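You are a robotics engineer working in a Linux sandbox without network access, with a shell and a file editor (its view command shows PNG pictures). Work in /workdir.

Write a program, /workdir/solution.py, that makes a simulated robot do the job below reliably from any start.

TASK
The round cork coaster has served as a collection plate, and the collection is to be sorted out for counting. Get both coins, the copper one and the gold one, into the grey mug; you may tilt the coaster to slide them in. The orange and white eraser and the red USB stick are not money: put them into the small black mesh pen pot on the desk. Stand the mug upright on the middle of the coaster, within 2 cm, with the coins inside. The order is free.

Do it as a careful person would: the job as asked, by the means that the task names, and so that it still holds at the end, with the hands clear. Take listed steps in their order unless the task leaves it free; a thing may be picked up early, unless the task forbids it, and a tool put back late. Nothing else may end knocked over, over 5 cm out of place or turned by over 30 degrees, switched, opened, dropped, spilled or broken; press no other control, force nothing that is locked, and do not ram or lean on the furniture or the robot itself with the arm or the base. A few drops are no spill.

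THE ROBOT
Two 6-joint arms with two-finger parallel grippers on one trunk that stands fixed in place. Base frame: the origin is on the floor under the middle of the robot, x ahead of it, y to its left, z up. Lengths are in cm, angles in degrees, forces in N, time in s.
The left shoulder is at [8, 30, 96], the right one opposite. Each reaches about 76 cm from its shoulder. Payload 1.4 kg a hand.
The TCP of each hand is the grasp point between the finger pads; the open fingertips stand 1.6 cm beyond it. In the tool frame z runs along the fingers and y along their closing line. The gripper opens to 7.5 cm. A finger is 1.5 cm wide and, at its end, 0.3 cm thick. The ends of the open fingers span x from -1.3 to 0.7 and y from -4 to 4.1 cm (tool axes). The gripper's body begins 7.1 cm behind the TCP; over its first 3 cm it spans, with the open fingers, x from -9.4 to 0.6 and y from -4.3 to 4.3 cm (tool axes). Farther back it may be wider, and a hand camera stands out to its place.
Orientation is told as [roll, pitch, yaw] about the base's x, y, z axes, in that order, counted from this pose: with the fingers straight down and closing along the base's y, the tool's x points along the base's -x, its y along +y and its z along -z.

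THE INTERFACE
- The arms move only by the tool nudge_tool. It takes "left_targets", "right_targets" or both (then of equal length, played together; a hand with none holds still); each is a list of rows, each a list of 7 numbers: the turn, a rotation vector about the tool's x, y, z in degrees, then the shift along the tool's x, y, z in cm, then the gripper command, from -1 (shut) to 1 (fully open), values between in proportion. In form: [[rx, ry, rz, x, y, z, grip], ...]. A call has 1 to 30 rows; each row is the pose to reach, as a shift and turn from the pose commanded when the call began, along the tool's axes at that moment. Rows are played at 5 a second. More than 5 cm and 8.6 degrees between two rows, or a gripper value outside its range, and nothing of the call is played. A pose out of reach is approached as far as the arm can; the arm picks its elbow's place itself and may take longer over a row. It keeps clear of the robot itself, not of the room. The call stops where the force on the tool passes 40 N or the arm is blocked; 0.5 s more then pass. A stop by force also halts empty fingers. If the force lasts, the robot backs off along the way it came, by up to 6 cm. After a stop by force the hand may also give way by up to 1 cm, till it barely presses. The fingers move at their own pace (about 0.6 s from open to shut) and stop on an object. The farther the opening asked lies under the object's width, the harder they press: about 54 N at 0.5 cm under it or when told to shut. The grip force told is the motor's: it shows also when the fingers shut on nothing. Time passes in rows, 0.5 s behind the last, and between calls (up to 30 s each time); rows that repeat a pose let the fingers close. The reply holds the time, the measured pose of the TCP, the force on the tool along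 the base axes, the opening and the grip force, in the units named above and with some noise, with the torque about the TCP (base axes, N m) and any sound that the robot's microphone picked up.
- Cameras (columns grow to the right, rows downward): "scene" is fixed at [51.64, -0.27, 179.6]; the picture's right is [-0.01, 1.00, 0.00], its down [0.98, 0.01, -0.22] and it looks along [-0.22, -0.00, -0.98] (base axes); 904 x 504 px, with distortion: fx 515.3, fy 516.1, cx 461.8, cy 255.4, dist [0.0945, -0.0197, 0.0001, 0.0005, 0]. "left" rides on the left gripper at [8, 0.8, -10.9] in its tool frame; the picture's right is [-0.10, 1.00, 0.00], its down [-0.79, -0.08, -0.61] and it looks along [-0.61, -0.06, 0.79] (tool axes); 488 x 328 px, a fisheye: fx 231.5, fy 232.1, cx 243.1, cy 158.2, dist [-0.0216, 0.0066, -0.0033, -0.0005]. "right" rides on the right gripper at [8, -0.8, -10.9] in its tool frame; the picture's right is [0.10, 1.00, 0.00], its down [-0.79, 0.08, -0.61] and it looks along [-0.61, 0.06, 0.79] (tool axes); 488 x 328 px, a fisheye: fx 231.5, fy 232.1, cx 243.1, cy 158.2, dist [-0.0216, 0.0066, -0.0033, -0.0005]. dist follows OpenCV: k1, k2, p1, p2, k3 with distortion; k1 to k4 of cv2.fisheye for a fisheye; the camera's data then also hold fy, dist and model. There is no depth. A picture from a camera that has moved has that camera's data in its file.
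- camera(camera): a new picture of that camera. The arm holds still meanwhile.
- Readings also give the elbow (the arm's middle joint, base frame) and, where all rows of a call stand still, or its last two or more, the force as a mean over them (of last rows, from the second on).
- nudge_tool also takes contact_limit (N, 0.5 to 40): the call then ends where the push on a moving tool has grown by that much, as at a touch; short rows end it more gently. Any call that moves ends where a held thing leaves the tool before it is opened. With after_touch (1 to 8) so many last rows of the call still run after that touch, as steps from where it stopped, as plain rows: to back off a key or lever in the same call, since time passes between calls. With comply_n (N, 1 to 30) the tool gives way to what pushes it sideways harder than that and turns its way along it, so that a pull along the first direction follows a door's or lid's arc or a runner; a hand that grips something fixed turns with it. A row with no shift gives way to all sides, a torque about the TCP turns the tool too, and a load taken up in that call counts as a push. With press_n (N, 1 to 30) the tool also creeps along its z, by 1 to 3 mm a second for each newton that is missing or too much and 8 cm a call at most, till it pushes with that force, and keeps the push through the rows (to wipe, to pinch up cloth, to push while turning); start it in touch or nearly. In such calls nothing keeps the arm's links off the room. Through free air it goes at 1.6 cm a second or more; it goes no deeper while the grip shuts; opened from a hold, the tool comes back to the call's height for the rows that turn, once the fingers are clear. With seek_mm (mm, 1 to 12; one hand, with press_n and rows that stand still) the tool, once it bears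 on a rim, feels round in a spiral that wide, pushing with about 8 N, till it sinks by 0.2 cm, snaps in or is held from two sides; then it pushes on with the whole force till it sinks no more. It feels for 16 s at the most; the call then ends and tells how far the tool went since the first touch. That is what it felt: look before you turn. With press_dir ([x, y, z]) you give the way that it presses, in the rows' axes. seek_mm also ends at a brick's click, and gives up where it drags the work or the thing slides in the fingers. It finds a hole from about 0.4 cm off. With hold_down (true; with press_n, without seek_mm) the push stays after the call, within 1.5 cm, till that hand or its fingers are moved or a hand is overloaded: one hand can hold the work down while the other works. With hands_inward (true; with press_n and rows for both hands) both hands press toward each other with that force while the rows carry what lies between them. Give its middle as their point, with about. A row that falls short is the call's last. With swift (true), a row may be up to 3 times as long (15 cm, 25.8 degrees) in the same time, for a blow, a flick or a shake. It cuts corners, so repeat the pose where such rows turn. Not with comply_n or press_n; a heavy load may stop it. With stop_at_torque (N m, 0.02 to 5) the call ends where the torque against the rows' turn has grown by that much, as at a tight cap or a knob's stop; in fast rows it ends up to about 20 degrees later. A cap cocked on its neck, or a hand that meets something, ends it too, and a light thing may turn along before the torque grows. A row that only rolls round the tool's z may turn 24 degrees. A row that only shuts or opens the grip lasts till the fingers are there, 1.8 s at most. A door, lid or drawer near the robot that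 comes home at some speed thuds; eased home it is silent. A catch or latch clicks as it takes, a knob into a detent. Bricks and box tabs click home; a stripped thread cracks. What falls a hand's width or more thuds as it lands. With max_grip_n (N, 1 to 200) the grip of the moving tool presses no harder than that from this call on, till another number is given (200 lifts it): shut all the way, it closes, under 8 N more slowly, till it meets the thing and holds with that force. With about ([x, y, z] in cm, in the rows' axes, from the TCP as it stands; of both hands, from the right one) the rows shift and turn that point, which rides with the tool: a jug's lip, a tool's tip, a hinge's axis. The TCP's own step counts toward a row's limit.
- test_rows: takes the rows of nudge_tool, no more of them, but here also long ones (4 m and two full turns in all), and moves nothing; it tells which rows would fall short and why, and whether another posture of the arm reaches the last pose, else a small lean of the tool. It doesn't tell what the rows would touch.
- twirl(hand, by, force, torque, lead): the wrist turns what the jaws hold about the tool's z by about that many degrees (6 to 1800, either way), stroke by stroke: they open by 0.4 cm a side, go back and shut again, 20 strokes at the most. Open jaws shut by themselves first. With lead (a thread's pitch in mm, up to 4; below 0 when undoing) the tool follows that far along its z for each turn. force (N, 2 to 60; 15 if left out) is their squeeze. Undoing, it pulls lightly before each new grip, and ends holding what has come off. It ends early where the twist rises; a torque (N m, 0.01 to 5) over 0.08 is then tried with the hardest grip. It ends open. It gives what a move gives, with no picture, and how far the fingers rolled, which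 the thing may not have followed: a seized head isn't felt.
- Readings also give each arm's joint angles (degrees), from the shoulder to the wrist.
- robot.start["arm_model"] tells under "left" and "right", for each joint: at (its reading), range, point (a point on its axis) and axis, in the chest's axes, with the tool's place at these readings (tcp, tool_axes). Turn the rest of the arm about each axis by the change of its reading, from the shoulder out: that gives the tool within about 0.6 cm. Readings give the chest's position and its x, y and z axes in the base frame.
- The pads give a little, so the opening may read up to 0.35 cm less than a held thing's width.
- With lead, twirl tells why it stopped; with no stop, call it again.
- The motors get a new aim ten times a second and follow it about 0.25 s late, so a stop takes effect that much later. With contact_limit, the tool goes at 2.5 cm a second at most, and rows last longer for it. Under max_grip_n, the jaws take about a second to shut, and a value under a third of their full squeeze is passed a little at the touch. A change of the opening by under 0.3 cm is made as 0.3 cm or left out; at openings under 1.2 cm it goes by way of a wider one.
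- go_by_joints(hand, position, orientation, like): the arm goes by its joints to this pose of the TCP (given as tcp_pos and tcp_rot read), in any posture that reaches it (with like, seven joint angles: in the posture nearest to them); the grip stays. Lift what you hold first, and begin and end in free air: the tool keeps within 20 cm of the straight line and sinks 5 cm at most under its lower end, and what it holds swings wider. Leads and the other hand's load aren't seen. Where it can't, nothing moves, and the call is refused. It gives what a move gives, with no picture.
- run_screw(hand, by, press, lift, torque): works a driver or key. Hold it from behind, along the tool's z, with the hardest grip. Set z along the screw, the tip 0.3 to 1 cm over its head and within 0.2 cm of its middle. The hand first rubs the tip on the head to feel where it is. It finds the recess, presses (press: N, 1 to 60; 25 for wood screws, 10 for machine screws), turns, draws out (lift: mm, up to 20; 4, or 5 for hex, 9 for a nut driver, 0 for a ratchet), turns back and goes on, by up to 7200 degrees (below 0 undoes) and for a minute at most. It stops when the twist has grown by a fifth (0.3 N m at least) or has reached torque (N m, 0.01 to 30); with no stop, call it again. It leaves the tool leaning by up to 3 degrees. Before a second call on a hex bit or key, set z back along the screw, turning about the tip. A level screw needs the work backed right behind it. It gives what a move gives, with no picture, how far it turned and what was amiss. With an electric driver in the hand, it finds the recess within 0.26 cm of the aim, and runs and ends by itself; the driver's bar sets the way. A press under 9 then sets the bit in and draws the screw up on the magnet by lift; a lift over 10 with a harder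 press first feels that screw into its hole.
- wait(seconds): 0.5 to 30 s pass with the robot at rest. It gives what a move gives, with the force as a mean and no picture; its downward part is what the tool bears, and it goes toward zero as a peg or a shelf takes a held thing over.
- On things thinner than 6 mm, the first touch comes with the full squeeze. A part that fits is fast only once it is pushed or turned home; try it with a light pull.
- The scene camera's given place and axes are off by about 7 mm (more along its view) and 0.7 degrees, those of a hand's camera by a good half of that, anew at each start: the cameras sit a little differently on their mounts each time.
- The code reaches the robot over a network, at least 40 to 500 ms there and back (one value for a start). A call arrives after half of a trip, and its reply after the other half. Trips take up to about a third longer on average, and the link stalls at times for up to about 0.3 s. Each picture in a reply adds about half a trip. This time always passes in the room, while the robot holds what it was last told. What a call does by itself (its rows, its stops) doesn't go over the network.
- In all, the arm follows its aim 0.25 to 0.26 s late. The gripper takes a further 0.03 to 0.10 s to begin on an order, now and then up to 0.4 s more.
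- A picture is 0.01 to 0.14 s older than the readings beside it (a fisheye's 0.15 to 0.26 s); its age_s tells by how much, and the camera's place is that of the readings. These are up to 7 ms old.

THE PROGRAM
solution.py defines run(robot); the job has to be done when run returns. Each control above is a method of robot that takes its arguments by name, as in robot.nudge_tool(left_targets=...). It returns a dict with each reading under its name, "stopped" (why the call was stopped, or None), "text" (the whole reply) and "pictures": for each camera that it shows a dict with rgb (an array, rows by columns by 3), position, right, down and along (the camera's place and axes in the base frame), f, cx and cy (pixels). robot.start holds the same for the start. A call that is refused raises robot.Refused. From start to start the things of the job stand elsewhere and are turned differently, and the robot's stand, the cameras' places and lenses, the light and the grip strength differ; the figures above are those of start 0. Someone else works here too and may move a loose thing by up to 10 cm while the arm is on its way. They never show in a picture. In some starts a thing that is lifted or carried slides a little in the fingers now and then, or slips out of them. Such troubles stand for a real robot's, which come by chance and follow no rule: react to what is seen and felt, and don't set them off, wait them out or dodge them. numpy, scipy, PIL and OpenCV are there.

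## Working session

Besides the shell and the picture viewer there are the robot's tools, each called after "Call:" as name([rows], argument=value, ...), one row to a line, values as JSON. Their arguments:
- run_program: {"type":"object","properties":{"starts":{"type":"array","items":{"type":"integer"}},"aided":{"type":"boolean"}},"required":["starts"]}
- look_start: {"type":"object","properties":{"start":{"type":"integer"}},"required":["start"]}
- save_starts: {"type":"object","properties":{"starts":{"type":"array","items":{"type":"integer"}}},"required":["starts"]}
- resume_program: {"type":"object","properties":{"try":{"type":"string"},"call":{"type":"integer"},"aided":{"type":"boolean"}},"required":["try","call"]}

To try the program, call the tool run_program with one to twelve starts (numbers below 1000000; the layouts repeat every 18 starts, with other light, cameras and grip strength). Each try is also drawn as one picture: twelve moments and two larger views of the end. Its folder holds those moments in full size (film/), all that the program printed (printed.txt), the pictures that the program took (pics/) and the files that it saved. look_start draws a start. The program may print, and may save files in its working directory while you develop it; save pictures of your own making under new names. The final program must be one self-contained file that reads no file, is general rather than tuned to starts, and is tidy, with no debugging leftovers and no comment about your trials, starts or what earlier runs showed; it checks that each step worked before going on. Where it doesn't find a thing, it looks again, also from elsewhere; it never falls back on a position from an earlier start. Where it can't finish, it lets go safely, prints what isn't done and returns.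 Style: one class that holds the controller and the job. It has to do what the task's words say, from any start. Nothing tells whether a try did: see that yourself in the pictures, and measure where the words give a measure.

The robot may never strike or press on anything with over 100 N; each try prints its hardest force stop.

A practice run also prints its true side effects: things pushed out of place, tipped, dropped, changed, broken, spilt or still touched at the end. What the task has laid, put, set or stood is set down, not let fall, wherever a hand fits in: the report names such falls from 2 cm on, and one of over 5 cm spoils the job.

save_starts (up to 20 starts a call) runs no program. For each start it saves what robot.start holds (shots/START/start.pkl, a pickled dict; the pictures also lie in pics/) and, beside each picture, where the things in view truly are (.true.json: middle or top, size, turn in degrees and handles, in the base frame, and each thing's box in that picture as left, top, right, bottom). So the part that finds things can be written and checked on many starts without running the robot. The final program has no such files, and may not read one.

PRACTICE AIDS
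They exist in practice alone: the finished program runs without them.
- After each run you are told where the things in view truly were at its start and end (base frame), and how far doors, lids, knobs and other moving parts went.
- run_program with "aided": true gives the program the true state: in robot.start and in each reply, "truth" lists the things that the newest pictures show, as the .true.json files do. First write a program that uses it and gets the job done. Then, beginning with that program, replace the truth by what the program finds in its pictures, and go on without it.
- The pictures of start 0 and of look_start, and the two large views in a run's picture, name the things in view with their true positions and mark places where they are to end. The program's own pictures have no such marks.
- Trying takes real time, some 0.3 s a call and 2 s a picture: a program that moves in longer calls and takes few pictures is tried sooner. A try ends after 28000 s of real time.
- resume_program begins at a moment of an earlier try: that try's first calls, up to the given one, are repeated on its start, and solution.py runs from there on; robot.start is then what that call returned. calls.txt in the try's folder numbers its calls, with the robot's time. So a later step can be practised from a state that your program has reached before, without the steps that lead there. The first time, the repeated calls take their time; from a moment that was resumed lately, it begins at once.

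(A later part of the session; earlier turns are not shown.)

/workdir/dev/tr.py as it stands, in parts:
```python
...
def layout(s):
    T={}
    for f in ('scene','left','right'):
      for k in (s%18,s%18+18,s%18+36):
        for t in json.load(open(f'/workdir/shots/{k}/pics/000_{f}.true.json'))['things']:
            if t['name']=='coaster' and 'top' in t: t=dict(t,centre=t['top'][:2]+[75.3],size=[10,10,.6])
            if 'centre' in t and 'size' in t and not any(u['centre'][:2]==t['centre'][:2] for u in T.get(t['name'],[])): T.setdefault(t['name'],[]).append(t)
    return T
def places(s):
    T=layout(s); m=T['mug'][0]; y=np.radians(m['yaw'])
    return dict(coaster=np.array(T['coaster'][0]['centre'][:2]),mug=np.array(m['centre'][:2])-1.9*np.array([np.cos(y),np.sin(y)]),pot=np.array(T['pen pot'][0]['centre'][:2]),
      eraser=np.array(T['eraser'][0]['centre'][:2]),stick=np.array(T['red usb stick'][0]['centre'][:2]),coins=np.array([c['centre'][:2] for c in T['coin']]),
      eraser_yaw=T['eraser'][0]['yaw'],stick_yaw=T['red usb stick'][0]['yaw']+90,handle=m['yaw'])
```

```bash
cd /workdir; cat src/b_vision.py
```

```text
# ------------------------------------------------------------------ pictures

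def project(view, points):
    """Pixels at which the view shows the points."""
    x, y, z = np.moveaxis((points - view["position"]) @ view["axes"], -1, 0)
    k = view["dist"]
    if view["model"] == "fisheye":
        radius = np.hypot(x, y) + 1e-9
        angle = np.arctan2(radius, z)
        scale = angle * np.polyval([k[3], k[2], k[1], k[0], 1], angle ** 2) / radius
        u, v = x * scale, y * scale
    else:
        x, y = x / np.maximum(z, 1), y / np.maximum(z, 1)
        square = np.minimum(x * x + y * y, 2.0)
        scale = np.polyval([k[4], k[1], k[0], 1], square)
        u = x * scale + 2 * k[2] * x * y + k[3] * (square + 2 * x * x)
        v = y * scale + 2 * k[3] * x * y + k[2] * (square + 2 * y * y)
    return np.stack([view["cx"] + view["f"] * u, view["cy"] + view["fy"] * v], -1)


def sample(image, pixels):
    pixels = np.asarray(pixels, np.float32)
    return cv2.remap(image, pixels[..., 0], pixels[..., 1], cv2.INTER_LINEAR)


def blurred(image, sigma):
    return cv2.GaussianBlur(image, (0, 0), sigma)


def balanced(rgb):
    """The picture without its colour cast: the desk and the robot, its least warm parts, become grey."""
    rgb = rgb.astype(np.float32)
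    patches = cv2.blur(rgb, (5, 5))[::4, ::4].reshape(-1, 3)
    patches = patches[(patches.min(1) > 12) & (patches.max(1) < 200)]
    if len(patches) < 100:
        return rgb
    warmth = patches[:, 0] / patches[:, 2]
    low, high = np.percentile(warmth, [10, 40])
    grey = patches[(warmth >= low) & (warmth <= high)].mean(0)
    return rgb * (grey.mean() / grey)


def corrected(view, error):
    """The view tilted about its pivot by error[0] and error[1], and raised by error[2]."""
    tilt = turn([error[0], error[1], 0])
    position = view["pivot"] + tilt @ (view["position"] - view["pivot"]) + error[2] * UP
    return dict(view, position=position, axes=tilt @ view["axes"])


def posed(view, position, tool):
    """A hand's view, given in tool axes, for the hand at a pose."""
    return dict(view, position=position + tool @ view["position"], axes=tool @ view["axes"], pivot=position)


def plan_view(view, centre, reach, height, step):
    """A level square as seen from straight above: its picture, where it is visible, its points."""
    ticks = np.arange(-reach, reach + step / 2, step)
    points = np.stack(np.meshgrid(centre[0] + ticks, centre[1] + ticks, [height], indexing="ij"), -1)[:, :, 0]
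    pixels = project(view, points)
    sight = view["position"] - points
    usable = (sight[..., 2] > 0.22 * np.linalg.norm(sight, axis=-1)) & (points[..., 0] > PLATE_FRONT - 6)
    usable &= np.linalg.norm(points[..., None, :2] - SHOULDERS, axis=-1).min(-1) < ARM_REACH
    return sample(view["rgb"], pixels), (sample(view["clear"], pixels) > 0.99) & usable, points


def corkiness(rgb):
    return np.log(np.maximum(rgb[..., 0] - 0.7 * rgb[..., 2], 0) + 15)


def whiteness(rgb):
    return np.log(rgb.min(-1) + 15)


def brightness(rgb):
    return np.log(rgb.mean(-1) + 15)


def log_colours(rgb):
    return np.log(rgb + 15)


def saturation(rgb):
    return 1 - (rgb.min(-1) + 8) / (rgb.max(-1) + 8)


def slopes(image, sigma):
    """Gradients along the first and the second axis, each with a channel axis."""
    return [np.atleast_3d(g) for g in np.gradient(blurred(image, sigma), axis=(0, 1))]


def edge_directions(image, sigma, faint):
    """The direction of edges and lines of either polarity, as doubled angles."""
    a, b = slopes(image, sigma)
    energy = (a * a + b * b + faint ** 2).sum(-1)
    return (a * a - b * b).sum(-1) / energy, (2 * a * b).sum(-1) / energy


def ring_score(image, seen, radius, width, faint, falling):
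    """For each pixel, how well a circle round it follows edges (if falling: edges that are darker outside)."""
    size = int(radius + 3 * width)
    a, b = np.mgrid[-size:size + 1, -size:size + 1]
    ring = np.exp(-0.5 * ((np.hypot(a, b) - radius) / width) ** 2)
    ring /= ring.sum()
    angle = np.arctan2(b, a)
    if falling:
        a, b = (g[..., 0] for g in slopes(image, 1.0))
        fields = [-g / np.sqrt(a * a + b * b + faint ** 2) for g in (a, b)]
    else:
        fields, angle = edge_directions(image, 0.8, faint), 2 * angle
    seen = cv2.erode(seen.astype(np.float32), np.ones((3, 3)))

    def summed(field, kernel):
        return cv2.filter2D(field * seen, -1, kernel.astype(np.float32), borderType=cv2.BORDER_CONSTANT)

    total = summed(fields[0], ring * np.cos(angle)) + summed(fields[1], ring * np.sin(angle))
    return total / np.maximum(summed(np.ones_like(seen), ring), 0.55)


def disc_mean(values, seen, radius):
    disc = cv2.getStructuringElement(cv2.MORPH_ELLIPSE, (2 * int(radius) + 1,) * 2).astype(np.float32)
    seen = seen.astype(np.float32)
    return cv2.filter2D(values * seen, -1, disc) / np.maximum(cv2.filter2D(seen, -1, disc), 1)


def find_edges(image, clear, pixels, normals, reach, falling):
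    """The strongest edge near each pixel along its normal, and whether it can be trusted."""
    offsets = np.arange(-reach - 1, reach + 1.01, 0.25)
    lines = pixels[:, None] + offsets[:, None] * normals[:, None]
    sideways = normals[:, None, ::-1] * [1, -1]
    values = sum(np.atleast_3d(sample(image, lines + k * sideways)) for k in (-1, 0, 1)) / 3
    fall = values[:, :-8] - values[:, 8:]
    strength = fall[..., 0] if falling else np.sqrt((fall ** 2).mean(-1))
    best = strength.argmax(1)
    good = (sample(clear, lines).min(1) > 0.99) & (strength.max(1) > 0.05)
    good &= (best > 0) & (best < strength.shape[1] - 1)
    return pixels + offsets[4:-4][best, None] * normals, good


def image_normals(view, points, tangents):
    """Pixels of points on an outline and its normals there; they point outward on a circle seen from above."""
    pixels = project(view, points)
    along = project(view, points + 0.05 * tangents) - pixels
    return pixels, along[:, ::-1] * [-1, 1] / np.linalg.norm(along, axis=1)[:, None]


def fit_circles(view, image, state, circles, falling, reaches):
    """Fits level circles (radius, height) round one centre to the picture's edges.

    The state is that centre and the error of the view. Gives the middle of the first circle,
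    the error and the share of the outline that lies on edges.
    """
    angles = np.arange(0, 360, 4)
    shape = np.vstack([radius * unit(angles) + height * UP for radius, height in circles])
    tangents = np.tile(unit(angles + 90), (len(circles), 1))
    image, doubt, misfit = blurred(image, 0.7), np.array(view["doubt"])[[0, 0, 1]], np.zeros(0)
    for reach in reaches:
        pixels, normals = image_normals(corrected(view, state[2:]), shape + at_height(state, 0), tangents)
        edges, good = find_edges(image, view["clear"], pixels, normals, reach, falling)
        if good.sum() < 12:
            break

        def residuals(s):
            off = project(corrected(view, s[2:]), shape[good] + at_height(s, 0)) - edges[good]
            return (off * normals[good]).sum(1)

        soft = max(0.5, reach / 5)
        for _ in range(3):
            weights = 0.4 / np.hypot(1, residuals(state) / soft)
            state = least_squares(lambda s: np.r_[weights * residuals(s), s[2:] / doubt], state, max_nfev=4).x
        misfit = residuals(state)
    return at_height(state, circles[0][1]), state[2:], float((np.abs(misfit) < 1.0).sum() / len(shape))


def round_thing_scores(view, name, centre, reach, floor):
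    """How much each place looks like the coaster, the mug or the pen pot, and those places."""
    step = 0.2

    def ring(feature, radius, height, width, faint, falling):
        rgb, seen, points = plan_view(view, centre, reach + 5, height, step)
        score = ring_score(feature(rgb), seen, radius / step, width / step, faint, falling)
        return score, rgb, seen, points

    if name == "coaster":
        score, rgb, seen, points = ring(corkiness, COASTER_RADIUS, DESK + COASTER_THICK, 0.2, 0.06, True)
        cork = disc_mean(saturation(rgb), seen, COASTER_RADIUS / step)
        return score * np.clip(cork / 0.12, 0, 1), points
    if name == "mug":
        score, _, _, points = ring(whiteness, MUG_RADIUS, floor + MUG_HEIGHT, 0.15, 0.05, True)
        return score, points
    rim, rgb, seen, points = ring(brightness, POT_RADIUS - 0.15, DESK + POT_HEIGHT, 0.18, 0.015, False)
    foot = ring(brightness, POT_RADIUS - 0.2, DESK + 0.3, 0.22, 0.015, False)[0]
    pale = disc_mean(brightness(rgb), seen, POT_RADIUS / step) - cv2.blur(brightness(rgb), (90, 90))
    return (rim + foot + 2 * np.minimum(rim, foot)) / 4 * np.clip((0.25 - pale) / 0.2, 0, 1), points


def find_round_thing(view, name, centre, reach, floor=DESK):
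    """The middle of the top of the coaster, the mug or the pen pot and the view's error, or None."""
    tilt, lift = view["doubt"]
    across = unit(heading(at_height(centre, 0) - view["position"]) + 90)[:2]
    tilts = (0, -tilt, tilt) if tilt > 2 else (0,)
    lifts = (0, -lift, lift) if lift else (0,)
    best = 0, None, None
    for error in (np.r_[a * across, b] for a in tilts for b in lifts):
        score, points = round_thing_scores(corrected(view, error), name, centre, reach, floor)
        peak = np.unravel_index(score.argmax(), score.shape)
        if score[peak] > best[0]:
            best = score[peak], points[peak], error
    score, place, guess = best
    feature, circles, needed = {
        "coaster": (corkiness, [(COASTER_RADIUS, DESK + COASTER_THICK)], 0.45),
        "mug": (whiteness, [(MUG_RADIUS, floor + MUG_HEIGHT - 0.15)], 0.6),
        "pen pot": (brightness, [(POT_RADIUS - 0.15, DESK + POT_HEIGHT), (POT_RADIUS - 0.2, DESK + 0.3)], 0.36)}[name]
    DEBUG.append((name, round(float(score), 2)))
    if score < needed + 0.15 * (reach > NEAR):
        return None
    if not lift:
        return place, guess
    reaches = (4, 3) if name == "pen pot" else (7, 5, 3, 2)
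    place, error, share = fit_circles(view, feature(view["rgb"]), np.r_[place[:2], guess], circles,
                                      name != "pen pot", reaches)
    DEBUG.append(('share', round(share, 2), error.round(1).tolist()))
    return (place, error) if share > (0.35 if name == "mug" else 0.2) else None


def find_bar(view, name, centre, reach):
    """The middle of the eraser or the USB stick and the heading of its pale end, or None."""
    bar, step = BARS[name], 0.08 if view["model"] == "fisheye" else 0.14
    rgb, seen, points = plan_view(view, centre, reach + 4, DESK + bar["height"], step)
    colour = colour_of(blurred(rgb, 1.0), name) * seen
    fringe = cv2.dilate((~seen).astype(np.uint8), np.ones((5, 5))) > 0
    best = 1.5 if view["model"] == "fisheye" and reach <= NEAR else 1.0, None
    for level in (14, 30, 60, 100):
        seeds = cv2.morphologyEx((colour > level).astype(np.uint8), cv2.MORPH_CLOSE, np.ones((5, 5)))
        _, labels, stats, _ = cv2.connectedComponentsWithStats(seeds)
        area = stats[:, cv2.CC_STAT_AREA] * step ** 2
        for label in np.flatnonzero((area > 4) & (area < 30)):
            blob = labels == label
            strength = np.percentile(colour[blob], 75)
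            if strength < max(22, 1.3 * level):
                continue
            blob &= colour > 0.45 * strength
            doubt, pose = match_bar(view, bar, points[blob], step)
            doubt += 0.3 * (reach > NEAR and (blob & fringe).any())
            DEBUG.append((round(float(doubt), 2), pose[0][:2].round(1).tolist())); DEBUG.sort(key=lambda d: str(d[0]))
            if doubt < best[0]:
                best = doubt, pose
    return best[1]


def colour_of(rgb, name):
    """How strongly each pixel has the colour of the eraser's sleeve or of the USB stick's body."""
    hue = wrapped(cv2.cvtColor(rgb / 255, cv2.COLOR_RGB2HSV)[..., 0])
    low, high = BARS[name]["hue"]
    return np.ptp(rgb, axis=-1) * ((hue > low) & (hue < high))


def match_bar(view, bar, points, step):
    """Fits a bar's coloured part to a blob. Gives a doubt (under 1 for a match), the bar's middle and heading."""
    sight = points.mean(0) - view["position"]
    ways, yaws = unit(np.arange(0, 360, 7.5)), np.arange(0.0, 180, 1.0)
    extent = (points @ ways.T).max(0) + step / 2
    centre = 2 * extent @ ways / len(ways)
    fits = []
    for width, height, unlikely in ((bar["width"], bar["height"], 0), (bar["height"], bar["width"], 0.3)):
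        smears = np.tile(sight * [1, 1, 0] / -sight[2] * height, (len(yaws), 1))
        if bar["sleeve"]:  # its colour runs down the sides, but not down the ends
            smears *= np.clip(np.abs((smears * unit(yaws + 90)).sum(1, keepdims=True)) / 0.7, 0, 1)
        model = (bar["coloured"] * np.abs(unit(yaws) @ ways.T) + width * np.abs(unit(yaws + 90) @ ways.T)
                 + np.abs(smears @ ways.T)) / 2
        misfit = extent - ways @ centre - model
        best = misfit.std(1).argmin()
        doubt = np.hypot(misfit[best].std() / 0.25, misfit[best].mean() / 0.5) + unlikely
        top = at_height(centre, points[0, 2]) + smears[best] / 2 + sight / sight[2] * (height - bar["height"])
        fits.append((doubt, top, yaws[best]))
    doubt, top, yaw = min(fits, key=lambda fit: fit[0])

    def whiteness_at(way):
        spots = [top + (bar["length"] / 2 + a) * unit(way) + b * unit(way + 90) - 0.2 * UP
                 for a in (-0.2, 0.2) for b in (-0.3, 0.3)]
        return whiteness(sample(view["rgb"], project(view, np.array([spots])))).mean()

    ends = [whiteness_at(yaw + flip) for flip in (0, 180)]
    yaw += 180 * np.argmax(ends)
    doubt += 0.4 * max(0.0, 1 - abs(ends[0] - ends[1]) / 0.3)
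    middle = at_height(top, DESK + bar["height"] / 2) + (bar["length"] - bar["coloured"]) / 2 * unit(yaw)
    return doubt, (middle, yaw)


def coin_scores(view, centre, reach, coaster=None):
    """How much each place on the desk, or on the coaster if given, looks like a coin, and those places."""
    step = 0.07 if view["model"] == "fisheye" else 0.15
    floor = DESK if coaster is None else coaster[2]
    rgb, seen, points = plan_view(view, centre, reach + 2, floor + COIN_THICK / 2, step)
    if coaster is not None:
        seen &= np.linalg.norm(points - coaster, axis=-1) < COASTER_RADIUS - 0.35
    colours = log_colours(rgb)
    outline = ring_score(colours, seen, COIN_RADIUS / step, 0.09 / step + 0.2, 0.025, False)
    inner, outer = (np.dstack([disc_mean(colours[..., k], seen, share * COIN_RADIUS / step) for k in range(3)])
                    for share in (0.9, 1.5))
    contrast = 0.6 * np.abs((inner - outer).mean(-1)) + np.ptp(inner - outer, axis=-1)
    return outline * np.clip(contrast / 0.09, 0.3, 1), points


def peaks(score, points, least, spacing):
    """The places of the highest scores, best first and at least spacing apart."""
    score, found = score.copy(), []
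    while score.max() > least:
        found.append(points[np.unravel_index(score.argmax(), score.shape)])
        DEBUG.append(('peak', round(float(score.max()), 2), found[-1][:2].round(1).tolist()))
        score[np.linalg.norm(points - found[-1], axis=-1) < spacing] = 0
    return found


def handle_scores(view, rim):
    """For every tenth degree round the mug, how much a handle seems to stand out there."""
    ways = unit(np.arange(0, 360, 10))[:, None, None]
    across = np.cross(UP, ways)
    arc = np.array([[4.7, -1.5], [5.3, -1.4], [5.9, -1.5], [6.5, -1.8], [7.0, -2.4]])[None, :, None]
    points = rim + arc[..., :1] * ways + arc[..., 1:] * UP + np.array([-1.1, 0, 1.1])[:, None] * across
    pixels = project(view, points).reshape(36, -1, 2)
    values = sample(blurred(whiteness(view["rgb"]), 0.8), pixels).reshape(36, -1, 3)
    clear = sample(view["clear"], pixels).reshape(36, -1, 3).min(-1)
    return (np.clip(values[..., 1] - values[..., ::2].max(-1), -0.1, 0.4) * clear).mean(1)


def mount_shift(view, opening):
    """How far a hand's camera sits from its told place, from the outline of the fingers. All in tool axes."""
    lines = [on_fingers(line, opening).reshape(2, -1, 3)[side] for line in (FINGER_FRONT, FINGER_BACK) for side in (0, 1)]
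    points = np.vstack([along_line(line, 3) for line in lines])
    tangents = np.vstack([np.repeat(np.diff(line, axis=0), 3, axis=0) for line in lines])
    image = log_colours(view["rgb"])
    ticks = np.arange(-1.2, 1.21, 0.15)
    shifts = np.stack(np.meshgrid(ticks, ticks, ticks), -1).reshape(-1, 3)
    pixels = project(view, points - shifts[:, None])
    down, right = image_normals(view, points, tangents)[1].T[::-1]
    first, second = (sample(blurred(field, 1.2), pixels) for field in edge_directions(image, 0.9, 0.02))
    score = (first * (down ** 2 - right ** 2) + second * 2 * down * right).mean(1) - 0.02 * (shifts ** 2).sum(1)
    shift = shifts[score.argmax()]
    for reach in (4, 2):
        pixels, normals = image_normals(view, points - shift, tangents)
        edges, good = find_edges(blurred(image, 0.9), np.ones_like(view["clear"]), pixels, normals, reach, False)
        shift = least_squares(lambda s: np.r_[((project(view, points - s) - edges) * normals).sum(1)[good], s],
                              shift, loss="cauchy", f_scale=0.7).x
    return shift, score.max()


def hide(view, points):
    """Marks the outline of a convex body as blocked in the view."""
    ahead = points[(points - view["position"]) @ view["axes"][:, 2] > 1]
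    if len(ahead) > 2:
        cv2.fillConvexPoly(view["clear"], cv2.convexHull(project(view, ahead).astype(np.int32)), 0)


def cylinder(top, radius, height):
    ring = top + radius * unit(np.arange(0, 360, 15))
    return np.vstack([ring, ring - height / 2 * UP, ring - height * UP])


def box(xs, ys, zs):
    return np.stack(np.meshgrid(xs, ys, zs), -1).reshape(-1, 3).astype(float)

DEBUG = []; DEBUG2 = []
```

```bash
cd /workdir; cat src/c_arm.py; cat dev/tail.py; cat build.sh; cat dev/ed.py; ls; ls runs 2>/dev/null
```

```text
# ------------------------------------------------------------------ the arms

def arm_of(start, hand):
    """The arm's model in the base frame, with the joint ranges that the plans keep to."""
    model = {key: np.array(value, float) for key, value in start["arm_model"][hand].items()}
    used = np.linalg.norm(model["axis"], axis=1) > 0.5
    chest, origin = np.array(start["chest axes"]).T, np.array(start["chest position"])
    axes = model["axis"][used] @ chest.T
    limits = model["range"][used] + [4, -4]
    limits[1, 0], limits[2, 0], limits[3, 1] = -12, 20, 68  # elbow not far back, arm not straight, wrist not folded
    return dict(used=used, at=np.radians(model["at"][used]), limits=np.radians(limits),
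                points=model["point"][used] @ chest.T + origin, axes=axes / np.linalg.norm(axes, axis=1)[:, None],
                tcp=chest @ model["tcp"] + origin, tool=Rotation.from_matrix(chest @ model["tool_axes"].T).as_matrix())


def forward(arm, joints):
    """For rows of joint angles: the TCP, the tool's axes, and a point and the axis of each joint."""
    rotation, shift = np.tile(np.eye(3), (len(joints), 1, 1)), np.zeros((len(joints), 3))
    points, axes = [], []
    for point, axis, angle in zip(arm["points"], arm["axes"], (joints - arm["at"]).T):
        points.append(rotation @ point + shift)
        axes.append(rotation @ axis)
        rotation = rotation @ Rotation.from_rotvec(np.outer(angle, axis)).as_matrix()
        shift = points[-1] - rotation @ point
    return rotation @ arm["tcp"] + shift, rotation @ arm["tool"], np.stack(points, 1), np.stack(axes, 1)


def inverse(arm, positions, tools):
    """Joint angles for rows of tool poses, and which of the poses they reach."""
    joints = np.tile(arm["at"], (len(positions), 1))
    joints[:, 0] = np.radians(heading(positions - arm["points"][0])) * arm["axes"][0, 2]
    for _ in range(25):
        tcp, tool, points, axes = forward(arm, joints)
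        miss = np.hstack([positions - tcp, 20 * Rotation.from_matrix(tools @ tool.swapaxes(1, 2)).as_rotvec()])
        if np.abs(miss).max() < 0.02:
            break
        jacobian = np.concatenate([np.cross(axes, tcp[:, None] - points), 20 * axes], 2)
        step = np.linalg.solve(jacobian @ jacobian.swapaxes(1, 2) + np.eye(6), jacobian @ miss[..., None])[..., 0]
        step *= 0.5 / np.maximum(np.abs(step).max(1, keepdims=True), 0.5)
        joints = np.clip(joints + step, *arm["limits"].T)
    return joints, np.abs(miss).max(1) < 0.1


def finger_shape(opening):
    """Points along the edges of both fingers."""
    front = np.vstack([FINGER_FRONT, [0.55, 2.6, -7.1]])
    back = np.vstack([FINGER_BACK, [-9.4, 0.3, -7.1]])
    edges = [np.vstack([line[:1], along_line(line, 2), line[-1:]]) for line in (front, front * [1, 0, 1], back)]
    return on_fingers(np.vstack(edges), opening)


def hand_shape(hand, opening):
    """Balls that stand for the fingers, the gripper's body and the camera: middles and radii."""
    fingers = finger_shape(opening)
    body = box(np.linspace(-9.4, 0.6, 5), np.linspace(-4.3, 4.3, 4), [-7.1, -10])
    side = 0.8 if hand == "left" else -0.8
    balls = np.array([[8, side, -10.9, 1.9], [5, side, -11.5, 1.2], [2, side, -12, 1.2],
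                      [-4.4, 0, -13, 2.9], [-4.4, 0, -17, 2.9]])
    return np.vstack([fingers, body, balls[:, :3]]), np.r_[np.zeros(len(fingers) + len(body)), balls[:, 3]]


def handle_points(rim, way):
    return rim + np.outer([4.9, 6.0, 6.9, 6.9], unit(way)) - np.outer([2.2, 2.2, 3.2, 5.0], UP)


def distance_to_tube(points, top, radius, wall):
    offset = points - top
    sideways = np.abs(np.hypot(offset[..., 0], offset[..., 1]) - radius + wall / 2) - wall / 2
    return np.hypot(np.maximum(sideways, 0), np.maximum(offset[..., 2], 0))


def choices(*values):
    """All combinations of the values, as one array for each."""
    return [grid.ravel() for grid in np.meshgrid(*[np.asarray(v, float) for v in values], indexing="ij")]


def resting_positions(place, floor, tools, aims, opening):
    """TCP positions that put each tool's point of aim over the place, with the fingertips on the floor."""
    tips = on_fingers(np.array([FINGER_FRONT[0], FINGER_BACK[0]]), opening)
    positions = place - (tools @ aims[..., None])[..., 0]
    positions[:, 2] = floor - (tools[:, 2] @ tips.T).min(1)
    return positions


def in_rows(start, path, pace):
    """The path of poses from the start, cut into steps that make a row each."""
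    rows = []
    for position, tool in path:
        shift, twist = position - start[0], turn_vector(tool @ start[1].T)
        count = max(1, int(np.ceil(max(np.linalg.norm(shift) / pace, np.linalg.norm(twist) / 5.5))))
        rows += [(start[0] + shift * k / count, turn(twist * k / count) @ start[1]) for k in range(1, count + 1)]
        start = position, tool
    return rows


def angle_between(tool, other):
    return np.linalg.norm(turn_vector(tool @ other.T), axis=-1)



# ================= DEV TAIL =================
import time as _time, pickle as _pickle, traceback as _tb, types as _types
_LOG = [None]; _DEPTH = [0]; _QUIET = [0]; _LAST = {}; _SPY = [None]
def _log(*a):
    print(f"[{_SPY[0].n:3d} {_SPY[0].clock:5.0f}]", ' ' * _DEPTH[0], *a, file=_LOG[0], flush=True)
def _euler(t):
    e = Rotation.from_matrix(t @ np.diag([-1., 1, -1])).as_euler('xyz', degrees=True)
    return f"y{e[2]:.0f}/l{-e[1]:.0f}/r{e[0]:.0f}"
def _s(x):
    if isinstance(x, np.ndarray):
        if x.shape == (3, 3): return _euler(x)
        return str(np.round(x, 1).tolist()).replace(' ', '') if x.size <= 3 else f'<{x.shape}>'
    if isinstance(x, dict):
        if 'rgb' in x: return f"<{x.get('camera')}>"
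        return '{' + ' '.join(f"{k}={_s(v)}" for k, v in x.items() if k in ('hand', 'cost', 'position', 'tool', 'swing', 'width')) + '}'
    if isinstance(x, (list, tuple)): return '(' + ','.join(_s(v) for v in x[:5]) + ')'
    if isinstance(x, (float, np.floating)): return f"{x:.2f}"
    if callable(x): return 'f'
    return str(x)
class _Spy:
    def __init__(s, robot):
        s.r, s.start, s.n, s.clock, s.rec = robot, robot.start, 0, 0, []
        s.Refused = robot.Refused
    def __getattr__(s, k):
        def call(**kw):
            r = getattr(s.r, k)(**kw)
            s.n += 1; s.clock = r.get('clock', s.clock) or s.clock
            s.rec.append((k, kw, dict(r, pictures={c: {a: b for a, b in p.items() if a != 'rgb'} for c, p in (r.get('pictures') or {}).items()})))
            if k == 'nudge_tool':
                h = 'left' if 'left_targets' in kw else 'right'; rows = kw[h + '_targets']
                o = {a: (np.round(b, 1).tolist() if a == 'press_dir' else b) for a, b in kw.items() if 'targets' not in a and a != 'press_dir'}
                _log(f". {h[0]} {len(rows)}r {o or ''} -> {_s(np.array(r[h+'_tcp_pos']))} {_s(np.array(r[h+'_tcp_rot']))} w={r[h+'_opening']} F={_s(np.array(r[h+'_wrist_force']))}",
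                     r['stopped'] and 'STOP ' + r['stopped'][:110] or '', r.get('heard') and 'HEARD ' + str(r['heard']) or '')
            return r
        return call
def _trace(name):
    f = getattr(Sorter, name)
    leaf = name in ('spot', 'spot_coins', 'stray_coins', 'notice_moves', 'workable', 'best_hand', 'view')
    def g(self, *a, **k):
        if name == 'level' and a[0] in self.levelled: return
        if name == 'spot' and a[0]['camera'] == 'scene' and _QUIET[0]: return f(self, *a, **k)
        _QUIET[0] += name == 'notice_moves'
        head = name + ' ' + ' '.join([_s(v) for v in a] + [f"{x}={_s(v)}" for x, v in k.items()])
        if not leaf: _log(head)
        _DEPTH[0] += 1
        try:
            r = f(self, *a, **k)
        except RuntimeError as e:
            if not hasattr(e, 'seen'): e.seen = 1; _log('!!!', e)
            raise
        finally:
            _DEPTH[0] -= 1; _QUIET[0] -= name == 'notice_moves'
        extra = ''
        if name == 'spot' and r:
            extra = f"{_s(self.places[a[1]])} {_s(self.yaws.get(a[1]) or '')}" + (f" sh{_s(self.shift[a[0]['camera']])}" if a[0]['camera'] in HANDS else '')
        if name == 'level':
            _log('  levelled', _s(self.shift[a[0]]), _s(turn_vector(self.tilt[a[0]])), [(_s(m[0]), _s(m[1])) for m in self.mounts[a[0]]])
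        if name == 'spot' and a[0]['camera'] == 'scene' and r and _LAST.get(a[1]) is not None and apart(_LAST[a[1]], self.places[a[1]]) < .5: DEBUG.clear(); return r
        if name == 'spot' and a[0]['camera'] == 'scene' and r: _LAST[a[1]] = self.places[a[1]]
        if leaf or DEBUG:
            _log((head if leaf else '') + ' =>', '' if name == 'workable' else _s(r), extra, str(DEBUG[:1 if name == 'spot' and a[1] in BARS else 3])[:90].replace("'", '') if DEBUG else '')
        DEBUG.clear(); DEBUG2.clear()
        return r
    setattr(Sorter, name, g)
for _n in [n for n, v in vars(Sorter).items() if isinstance(v, _types.FunctionType) and n in (
        'spot spot_coins stray_coins workable best_hand travel lower press_down grasp release park survey level home_in straddle '
        'drop_into move_coin coin_on_desk notice_moves coin_on_coaster pull_coaster pinch place_mug carry set_down stow take_bar check_load in_pot '
        'put_back prepare finish count_coins relay push_clear sweep coins_in check_mug check_all').split()]:
    _trace(_n)
def run(robot, logname='log.txt'):
    _LOG[0] = open(logname, 'w'); spy = _SPY[0] = _Spy(robot); t0 = _time.process_time()
    S = _SPY[0].S = Sorter(spy)
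    try:
        (globals().get('DEV_MAIN') or Sorter.run)(S)
    except Exception:
        _log(_tb.format_exc()); print(_tb.format_exc()[-700:])
        if logname != 'log.txt': raise
    finally:
        print(f"calls {spy.n}, clock {spy.clock:.0f}, cpu {_time.process_time() - t0:.0f}")
        if logname == 'log.txt':
            _pickle.dump((dict(robot.start, pictures={}), spy.rec), open('rec.pkl', 'wb'))
#!/bin/bash
# usage: build.sh [extra dev files]
cd /workdir; cat src/a_head.py src/b_vision.py src/c_arm.py src/d_job.py dev/tail.py "$@" > solution.py; python3 -m py_compile solution.py && rm -rf __pycache__
import re
def sub(p,pairs):
    s=open(p).read()
    for a,b in pairs:
        assert s.count(a)==1,(s.count(a),a)
        s=s.replace(a,b)
    open(p,'w').write(s)
def method(name,text,p='/workdir/src/d_job.py',after=None):
    """replace (or insert after `after`, or delete with '') a method / function"""
    s=open(p).read(); ind='    ' if 'd_job' in p else ''
    m=re.search(rf'^{ind}def {after or name}\(.*?(?=^{ind}def |^{ind}# ---|^def |^DEBUG|\Z)',s,re.S|re.M); assert m,name
    tail=re.search(r'\n*$',m[0])[0]; text=text.strip('\n')+tail if text else ''
    open(p,'w').write(s[:m.end()]+text+s[m.end():] if after else s[:m.start()]+text+s[m.end():])
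H,V,A,J=[f'/workdir/src/{f}.py' for f in('a_head','b_vision','c_arm','d_job')]
build.sh
dev
lg
pics
runs
sheet
shots
solution.py
src
start0
002_start0
005_start0
006_start0
007_start0
007_start17
007_start4
008_start10
008_start11
008_start8
009_start14
010_start0
011_start0
011_start9
012_start14
012_start2
012_start8
```

```bash
cd /workdir; cat lg; grep -n "place_mug" runs/012_start8/log.txt; ./lg 012_start8 95 135 -m | cut -c1-210
```

```text
#!/usr/bin/env python3
"""lg RUN [from to] [-m] : compact log; -m shows moves"""
import sys,re,glob
a=[x for x in sys.argv[1:] if x!='-m']; moves='-m' in sys.argv
d=glob.glob(f'/workdir/runs/{a[0]}*')[0] if not a[0].endswith('.txt') else None
lo,hi=(int(a[1]),int(a[2])) if len(a)>2 else (0,9999)
for l in open(d+'/log.txt' if d else a[0]):
    m=re.match(r'\[ *(\d+) +(\d+)\]( *)(.*)',l)
    if not m: print(l.rstrip()); continue
    n=int(m[1]); t=m[4].rstrip()
    if not lo<=n<=hi: continue
    if t.startswith(('park','put_back','press_down')) or (not moves and (t.startswith(('travel','workable','level ','home_in','lower','release','survey','best_hand','check_load','coin_on_c','take_bar','prepare')) or (t.startswith('. ') and 'STOP' not in t and 'HEARD' not in t))): continue
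    if 'notice_moves' in t and '=> ()' in t and not moves: continue
    t=t.replace(' => True',':').replace(' => False',': NO').replace('spot ','').replace(', ',',').replace('position=','').replace('tool=','').replace('hand=','').replace(' None => True',':').replace(' None => False',': NO').replace("the force on the tool changed by as much as was asked",'touch')
    print(n,t[:170])
155:[ 88   109]  place_mug 
198:[116   151]  place_mug 
251:[151   194]  place_mug 
290:[174   224]  place_mug 
96 <right> mug: [46.0,-6.8,84.5] 310.00 sh[0.9,0.2,-0.7] [(mug,0.9),(share,1.0,[0.7,-0.2,-0.3])]
96 workable {[45.4,-3.1,83.6] swing=0.00 right cost=0.78 y0/l22/r0} carry the mug to the coaster =>
97 . r 2r  -> [45.1,-3.1,88.1] [1.9,-24.8,-0.9] w=3.56 F=[1.7,0.7,0.9]
98 . r 1r  -> [44.5,-3.4,87.3] [0.9,-24.1,-0.4] w=3.56 F=[1.4,0.6,0.6]
99 . r 1r  -> [44.4,-3.4,87.2] [0.7,-24.1,-0.3] w=3.56 F=[3.8,2.7,1.0]
100 . r 1r  -> [44.3,-3.6,87.2] [0.6,-23.6,-0.1] w=3.56 F=[7.2,4.7,-1.0]
100 lower right [45.4,-3.1,83.6] y0/l22/r0
101 . r 2r  -> [44.8,-3.1,86.6] [2.0,-25.4,-0.5] w=3.56 F=[0.7,0.0,0.7]
102 . r 2r  -> [44.7,-3.2,85.5] [1.7,-24.9,-0.5] w=3.56 F=[-0.1,-0.3,2.1]
103 . r 2r  -> [44.4,-3.3,84.1] [1.1,-24.1,-0.5] w=3.56 F=[-4.3,-3.6,0.8]
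103 grasp right mug (0.10,1.50) 200 <(72,3)>
104 . r 2r {'max_grip_n': 200} -> [44.4,-3.3,84.0] [1.1,-24.1,-0.5] w=0.56 F=[-3.0,-2.0,1.2]
105 . r 3r  -> [43.3,-4.1,84.4] [-1.0,-21.2,0.3] w=0.56 F=[-0.8,-0.4,-6.7]
106 . r 3r  -> [44.3,-3.2,87.6] [1.5,-23.9,-0.6] w=0.56 F=[7.9,6.0,-3.0]
106 carry right [36.1,5.6,86.5] y-0/l22/r-0
107 . r 11r  -> [35.6,5.4,87.7] [2.2,-24.7,-1.0] w=0.56 F=[-0.5,-1.4,-4.9]
108 . r 1r  -> [35.2,5.6,87.5] [1.4,-24.5,-0.4] w=0.56 F=[-4.8,-7.4,-4.6]
110 <right> coaster: [37.2,1.4,75.6]  sh[1.3,0.1,-0.7] [(coaster,0.85),(share,0.51,[0.3,0.0,0.0])]
111 . r 1r  -> [35.1,5.8,86.6] [1.4,-24.6,-0.7] w=0.56 F=[0.7,-0.3,-1.7]
112 . r 1r  -> [34.9,5.5,86.0] [0.4,-24.1,-0.3] w=0.56 F=[1.5,1.7,-1.6]
112 set_down right 3.00
113 . r 14r {'press_n': 3} -> [34.8,5.4,84.7] [0.5,-24.2,-0.3] w=0.56 F=[0.0,1.8,2.9]
113 release right 3.00
114 . r 2r  -> [35.1,5.5,84.6] [0.7,-25.2,-0.6] w=3.56 F=[-0.7,-1.6,1.1]
115 . r 4r  -> [34.9,5.1,87.4] [-0.5,-24.5,0.0] w=3.56 F=[0.3,-0.4,-2.0]
116 . r 2r  -> [35.2,5.5,88.6] [0.6,-25.2,-0.5] w=3.56 F=[-2.1,-4.5,-3.0]
116 place_mug
116 survey mug coaster
116 travel right [41.1,-30.2,87.8] y0/l-2/r-1 within=1.00
117 . r 22r  -> [40.0,-30.0,90.3] [0.2,-0.9,-0.2] w=3.56 F=[1.9,1.2,0.6]
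118 . r 1r  -> [39.8,-30.1,89.2] [-0.2,-1.0,0.0] w=3.56 F=[1.9,0.2,1.9]
119 <scene> mug: [36.2,1.5,85.1] 310.00 [(mug,0.82)]
119 best_hand f carry the mug to the coaster => left
119 level left
120 . l 2r  -> [39.8,30.3,88.6] [0.4,-0.2,0.1] w=7.49 F=[0.5,0.1,1.4]
122 home_in left f f look at the mug
122 workable {[36.2,1.5,90.0] left cost=0.38 y-3/l15/r0} look at the mug =>
122 travel left [36.2,1.5,90.0] y-3/l15/r0 within=0.90
123 . l 16r  -> [36.3,1.4,90.3] [-0.5,-15.2,-3.2] w=7.49 F=[0.8,-0.6,1.5]
124 notice_moves mug pen pot mug => ()  [(mug,0.57),(pen pot,0.61)]
126 <left> mug: [36.2,1.5,85.1] 310.00 sh[1.0,1.6,-0.5] [(mug,0.79),(share,0.98,[0.0,1.8,-0.5])]
126 workable {[36.2,1.5,90.0] left cost=0.38 y-3/l15/r0} look at the mug =>
126 levelled [1.0,1.6,-0.5] [0.0,1.8,0.0] [('[-0.3,0.1,-0.0]','0.61'),('[-0.3,0.1,-0.0]','0.62')]
126 home_in left f f carry the mug to the coaster
126 workable {[35.5,5.1,84.2] swing=0.00 left cost=0.59 y2/l22/r0} carry the mug to the coaster =>
126 travel left [35.5,5.1,90.0] y2/l22/r0 within=0.90
127 . l 4r  -> [34.4,3.8,89.9] [1.0,-23.5,1.3] w=3.6 F=[4.3,-3.5,0.2]
128 notice_moves mug pen pot mug => ()  [(mug,0.39),(pen pot,0.62)]
130 <left> mug: [36.2,1.5,85.1] 310.00 sh[1.0,1.6,-0.7] [(mug,0.85),(share,0.84,[0.0,0.4,-0.2])]
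130 workable {[35.5,5.1,84.2] swing=0.00 left cost=0.58 y2/l22/r0} carry the mug to the coaster =>
131 . l 1r  -> [34.7,3.4,88.6] [-0.8,-25.1,2.0] w=3.6 F=[2.4,-2.8,1.0]
132 . l 1r  -> [34.6,3.6,88.5] [-0.3,-25.1,1.8] w=3.6 F=[-0.4,0.8,0.8]
133 . l 1r  -> [34.6,3.5,88.5] [-0.4,-25.1,1.6] w=3.6 F=[0.0,0.0,1.5]
134 . l 1r  -> [34.6,3.5,88.4] [-0.3,-24.9,1.6] w=3.6 F=[0.7,1.1,0.9]
134 lower left [35.5,5.1,84.2] y2/l22/r0
135 . l 2r  -> [34.5,3.6,86.8] [0.1,-24.6,1.6] w=3.6 F=[-3.0,2.9,1.2]
```

```bash
cd /workdir; python3 - <<'E'
import json,glob
f=glob.glob('shots/0/**/*scene*.true.json',recursive=True)[0]
d=json.load(open(f))
print(json.dumps(d)[:2500])
E
cat dev/tr.py; python3 dev/tr.py | head -40
```

```text
{"time_s": 0.0, "things": [{"name": "coin", "centre": [26.4, 18.8, 75.7], "size": [2.4, 2.4, 0.2], "yaw": 102.0, "tilt": 0, "foot_top_z": [75.6, 75.8], "box": [552, 237, 564, 248]}, {"name": "mug", "centre": [39.4, -7.4, 79.7], "size": [11.6, 7.8, 9.5], "yaw": -45.0, "tilt": 0, "foot_top_z": [75.0, 84.5], "handles": [[43.2, -11.2, 80.5]], "box": [404, 270, 455, 322]}, {"name": "coin", "centre": [25.5, 22.7, 75.7], "size": [2.4, 2.4, 0.2], "yaw": 102.0, "tilt": 0, "foot_top_z": [75.6, 75.8], "box": [570, 233, 582, 245]}, {"name": "eraser", "centre": [58.2, -8.7, 75.6], "size": [6.2, 2.2, 1.2], "yaw": -150.0, "tilt": 0, "foot_top_z": [75.0, 76.2], "box": [407, 383, 432, 417]}, {"name": "pen pot", "centre": [58.1, -23.3, 79.9], "size": [8.0, 8.0, 9.8], "yaw": -119.0, "tilt": 0, "foot_top_z": [75.0, 84.8], "box": [309, 376, 366, 426]}, {"name": "red usb stick", "centre": [45.9, -15.6, 75.4], "size": [0.8, 1.8, 4.2], "yaw": 143.0, "tilt": 90, "foot_top_z": [75.0, 75.8], "box": [377, 326, 403, 347]}, {"name": "coaster", "top": [25.5, 20.6, 75.6], "size": [8.0, 8.0], "yaw":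 102.0}, {"name": "buckle watch strap", "centre": [39.2, 27.7, 75.2], "moves": "turns", "axis": [-0.68, -0.73, 0.0], "pivot": [41.4, 25.6, 75.2], "now": 0.9, "shut_open": [-20.0, 75.0], "box": [589, 289, 612, 320]}, {"name": "smart watch", "centre": [43.1, 24.0, 75.5], "size": [3.7, 4.3, 1.0], "yaw": 47.0, "tilt": 0, "foot_top_z": [75.0, 76.0], "box": [572, 311, 599, 339]}, {"name": "blue phone", "centre": [29.5, 37.3, 75.4], "size": [7.1, 14.7, 0.8], "yaw": 56.0, "tilt": 0, "foot_top_z": [75.0, 75.8], "box": [616, 222, 681, 293]}, {"name": "long watch strap", "centre": [47.9, 19.6, 75.2], "moves": "turns", "axis": [0.68, 0.73, 0.0], "pivot": [44.9, 22.4, 75.2], "now": 0.8, "shut_open": [-20.0, 75.0], "box": [547, 329, 582, 366]}, {"name": "pen", "centre": [44.8, 16.5, 75.5], "size": [14.2, 1.2, 1.0], "yaw": -43.0, "tilt": 0, "foot_top_z": [75.0, 76.0], "box": [524, 306, 572, 359]}, {"name": "phone charging disc", "centre": [56.0, 42.6, 88.1], "handles": [[53.5, 44.2, 88.1]], "moves": "turns", "axis": [-0.83, 0.56, 0.0], "pivot": [56.6, 43.5, 87.8], "now": -0.0, "shut_open": [0.0, 73.0], "box": [701, 382, 737, 417]}, {"name": "coaster", "centre": [25.5, 20.6, 75.3], "size": [10.0, 10.0, 0.6], "yaw": 102.0, "tilt": 0, "foot_top_z": [75.0, 75.6], "box": [541, 215, 591, 263]}, {"name": "control key", "centre": [57.0, 22.0, 77.6], "handles": [[57.0, 22.0, 78.1]], "moves": "slides", "axis": [0.0, 0.
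import json, numpy as np
def layout(s):
    T={}
    for f in ('scene','left','right'):
      for k in (s%18,s%18+18,s%18+36):
        for t in json.load(open(f'/workdir/shots/{k}/pics/000_{f}.true.json'))['things']:
            if t['name']=='coaster' and 'top' in t: t=dict(t,centre=t['top'][:2]+[75.3],size=[10,10,.6])
            if 'centre' in t and 'size' in t and not any(u['centre'][:2]==t['centre'][:2] for u in T.get(t['name'],[])): T.setdefault(t['name'],[]).append(t)
    return T
def places(s):
    T=layout(s); m=T['mug'][0]; y=np.radians(m['yaw'])
    return dict(coaster=np.array(T['coaster'][0]['centre'][:2]),mug=np.array(m['centre'][:2])-1.9*np.array([np.cos(y),np.sin(y)]),pot=np.array(T['pen pot'][0]['centre'][:2]),
      eraser=np.array(T['eraser'][0]['centre'][:2]),stick=np.array(T['red usb stick'][0]['centre'][:2]),coins=np.array([c['centre'][:2] for c in T['coin']]),
      eraser_yaw=T['eraser'][0]['yaw'],stick_yaw=T['red usb stick'][0]['yaw']+90,handle=m['yaw'])
```

```bash
cd /workdir; cat > dev/ob.py <<'E'
import sys; sys.path.insert(0,'dev')
from tr import *
def rect_dist(p,t):
    y=np.radians(t['yaw']); d=p-np.array(t['centre'][:2]); l=np.array([d[0]*np.cos(y)+d[1]*np.sin(y),-d[0]*np.sin(y)+d[1]*np.cos(y)])
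    return np.linalg.norm(np.maximum(np.abs(l)-np.array(t['size'][:2])/2,0))
for s in range(18):
    T=layout(s); P=places(s); out=[]
    for n,ts in T.items():
        if n in('mug','coin','coaster','pen pot','eraser','red usb stick'): continue
        for t in ts:
            if 'foot_top_z' not in t: continue
            h=t['foot_top_z'][1]-75
            dpath=min(rect_dist(P['mug']+k*(P['coaster']-P['mug']),t) for k in np.linspace(0,1,30))
            de,ds,dc=[rect_dist(P[k],t) for k in('eraser','stick','coaster')]
            if (h>1.3 and min(dpath-8,de-8,ds-8,dc-12)<0) or min(de,ds)<5.5: out.append(f"{n} h{h:.1f} path{dpath:.1f} e{de:.1f} s{ds:.1f} c{dc:.1f}")
    print(s,{k:np.round(v).astype(int).tolist() for k,v in P.items() if k in('coaster','mug','pot','eraser','stick')},out)
print({n:(t[0]['size'],t[0].get('foot_top_z'),t[0]['centre']) for n,t in T.items()})
E
python3 dev/ob.py | sed "s/'//g"
```

```text
0 {coaster: [26, 21], mug: [38, -6], pot: [58, -23], eraser: [58, -9], stick: [46, -16]} []
1 {coaster: [26, 20], mug: [43, 2], pot: [60, -23], eraser: [58, 2], stick: [49, -12]} []
2 {coaster: [48, 23], mug: [46, 4], pot: [50, -20], eraser: [59, -4], stick: [46, -8]} []
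3 {coaster: [24, 2], mug: [40, -3], pot: [62, -24], eraser: [51, -7], stick: [46, -23]} []
4 {coaster: [32, 15], mug: [43, 5], pot: [56, -12], eraser: [60, -1], stick: [46, -8]} []
5 {coaster: [27, 10], mug: [38, -4], pot: [61, -20], eraser: [54, -1], stick: [46, -16]} []
6 {coaster: [25, 23], mug: [38, -1], pot: [60, -20], eraser: [57, -8], stick: [46, -16]} []
7 {coaster: [27, -2], mug: [37, 4], pot: [59, -29], eraser: [58, -12], stick: [46, -23]} []
8 {coaster: [36, 1], mug: [45, -7], pot: [62, -30], eraser: [61, -7], stick: [49, -19]} []
9 {coaster: [24, -7], mug: [35, -26], pot: [31, -50], eraser: [38, -59], stick: [22, -48]} []
10 {coaster: [29, 15], mug: [42, 0], pot: [53, -22], eraser: [60, -4], stick: [46, -16]} []
11 {coaster: [24, 24], mug: [36, 8], pot: [57, -11], eraser: [53, 2], stick: [42, -12]} []
12 {coaster: [33, 6], mug: [46, 2], pot: [61, -14], eraser: [52, -10], stick: [42, -12]} []
13 {coaster: [26, 11], mug: [36, -4], pot: [61, -13], eraser: [52, 1], stick: [46, -16]} []
14 {coaster: [22, 11], mug: [39, -2], pot: [63, -26], eraser: [55, 2], stick: [49, -19]} []
15 {coaster: [28, -3], mug: [39, 2], pot: [53, -24], eraser: [52, -6], stick: [42, -19]} []
16 {coaster: [26, 10], mug: [38, -2], pot: [57, -19], eraser: [54, -7], stick: [42, -19]} []
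17 {coaster: [32, 17], mug: [39, -2], pot: [63, -22], eraser: [61, -7], stick: [49, -19]} []
{coin: ([2.4, 2.4, 0.2], [75.6, 75.8], [33.3, 18.9, 75.7]), mug: ([11.6, 7.8, 9.5], [75.0, 84.5], [40.2, -3.4, 79.7]), eraser: ([6.2, 2.2, 1.2], [75.0, 76.2], [61.2, -6.7, 75.6]), pen pot: ([8.0, 8.0, 9.8], [75.0, 84.8], [62.9, -21.8, 79.9]), red usb stick: ([0.8, 1.8, 4.2], [75.0, 75.8], [49.4, -19.1, 75.4]), coaster: ([10, 10, 0.6], None, [31.8, 17.4, 75.3]), blue phone: ([7.1, 14.7, 0.8], [75.0, 75.8], [33.0, 33.7, 75.4]), smart watch: ([3.7, 4.3, 1.0], [75.0, 76.0], [46.7, 20.5, 75.5]), pen: ([14.2, 1.2, 1.0], [75.0, 76.0], [48.3, 12.9, 75.5]), charging stand: ([11.3, 9.4, 13.4], [75.0, 88.4], [62.4, 38.2, 81.7])}
```

```bash
cd /workdir; python3 - <<'E'
import sys; sys.path.insert(0,'dev')
from tr import *
import collections
C=collections.defaultdict(list)
for s in range(18):
    for n,ts in layout(s).items():
        C[n].append((s,np.round(ts[0]['centre']).astype(int).tolist(),ts[0]['size'][2]))
for n,v in C.items():
    if n not in('mug','coin','coaster','pen pot','eraser','red usb stick'): print(n,len(v),v[:18] if 'bud' in n or 'stand' in n else v[:3])
E
```

```text
smart watch 18 [(0, [43, 24, 76], 1.0), (1, [47, 28, 76], 1.0), (2, [72, 22, 76], 1.0)]
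blue phone 15 [(0, [30, 37, 75], 0.8), (1, [33, 41, 75], 0.8), (2, [72, 40, 75], 0.8)]
pen 18 [(0, [45, 16, 76], 1.0), (1, [48, 20, 76], 1.0), (2, [68, 15, 76], 1.0)]
paint brush 1 [(2, [72, -22, 76], 1.7)]
mouse dock plug 1 [(2, [63, -55, 80], 3.6)]
charging stand 7 [(3, [59, 35, 82], 13.4), (7, [59, 35, 82], 13.4), (8, [62, 38, 82], 13.4), (14, [62, 38, 82], 13.4), (15, [55, 38, 82], 13.4), (16, [55, 38, 82], 13.4), (17, [62, 38, 82], 13.4)]
desk lamp 1 [(9, [40, 39, 96], 41.0)]
earbud case 1 [(9, [46, -40, 76], 1.6)]
```

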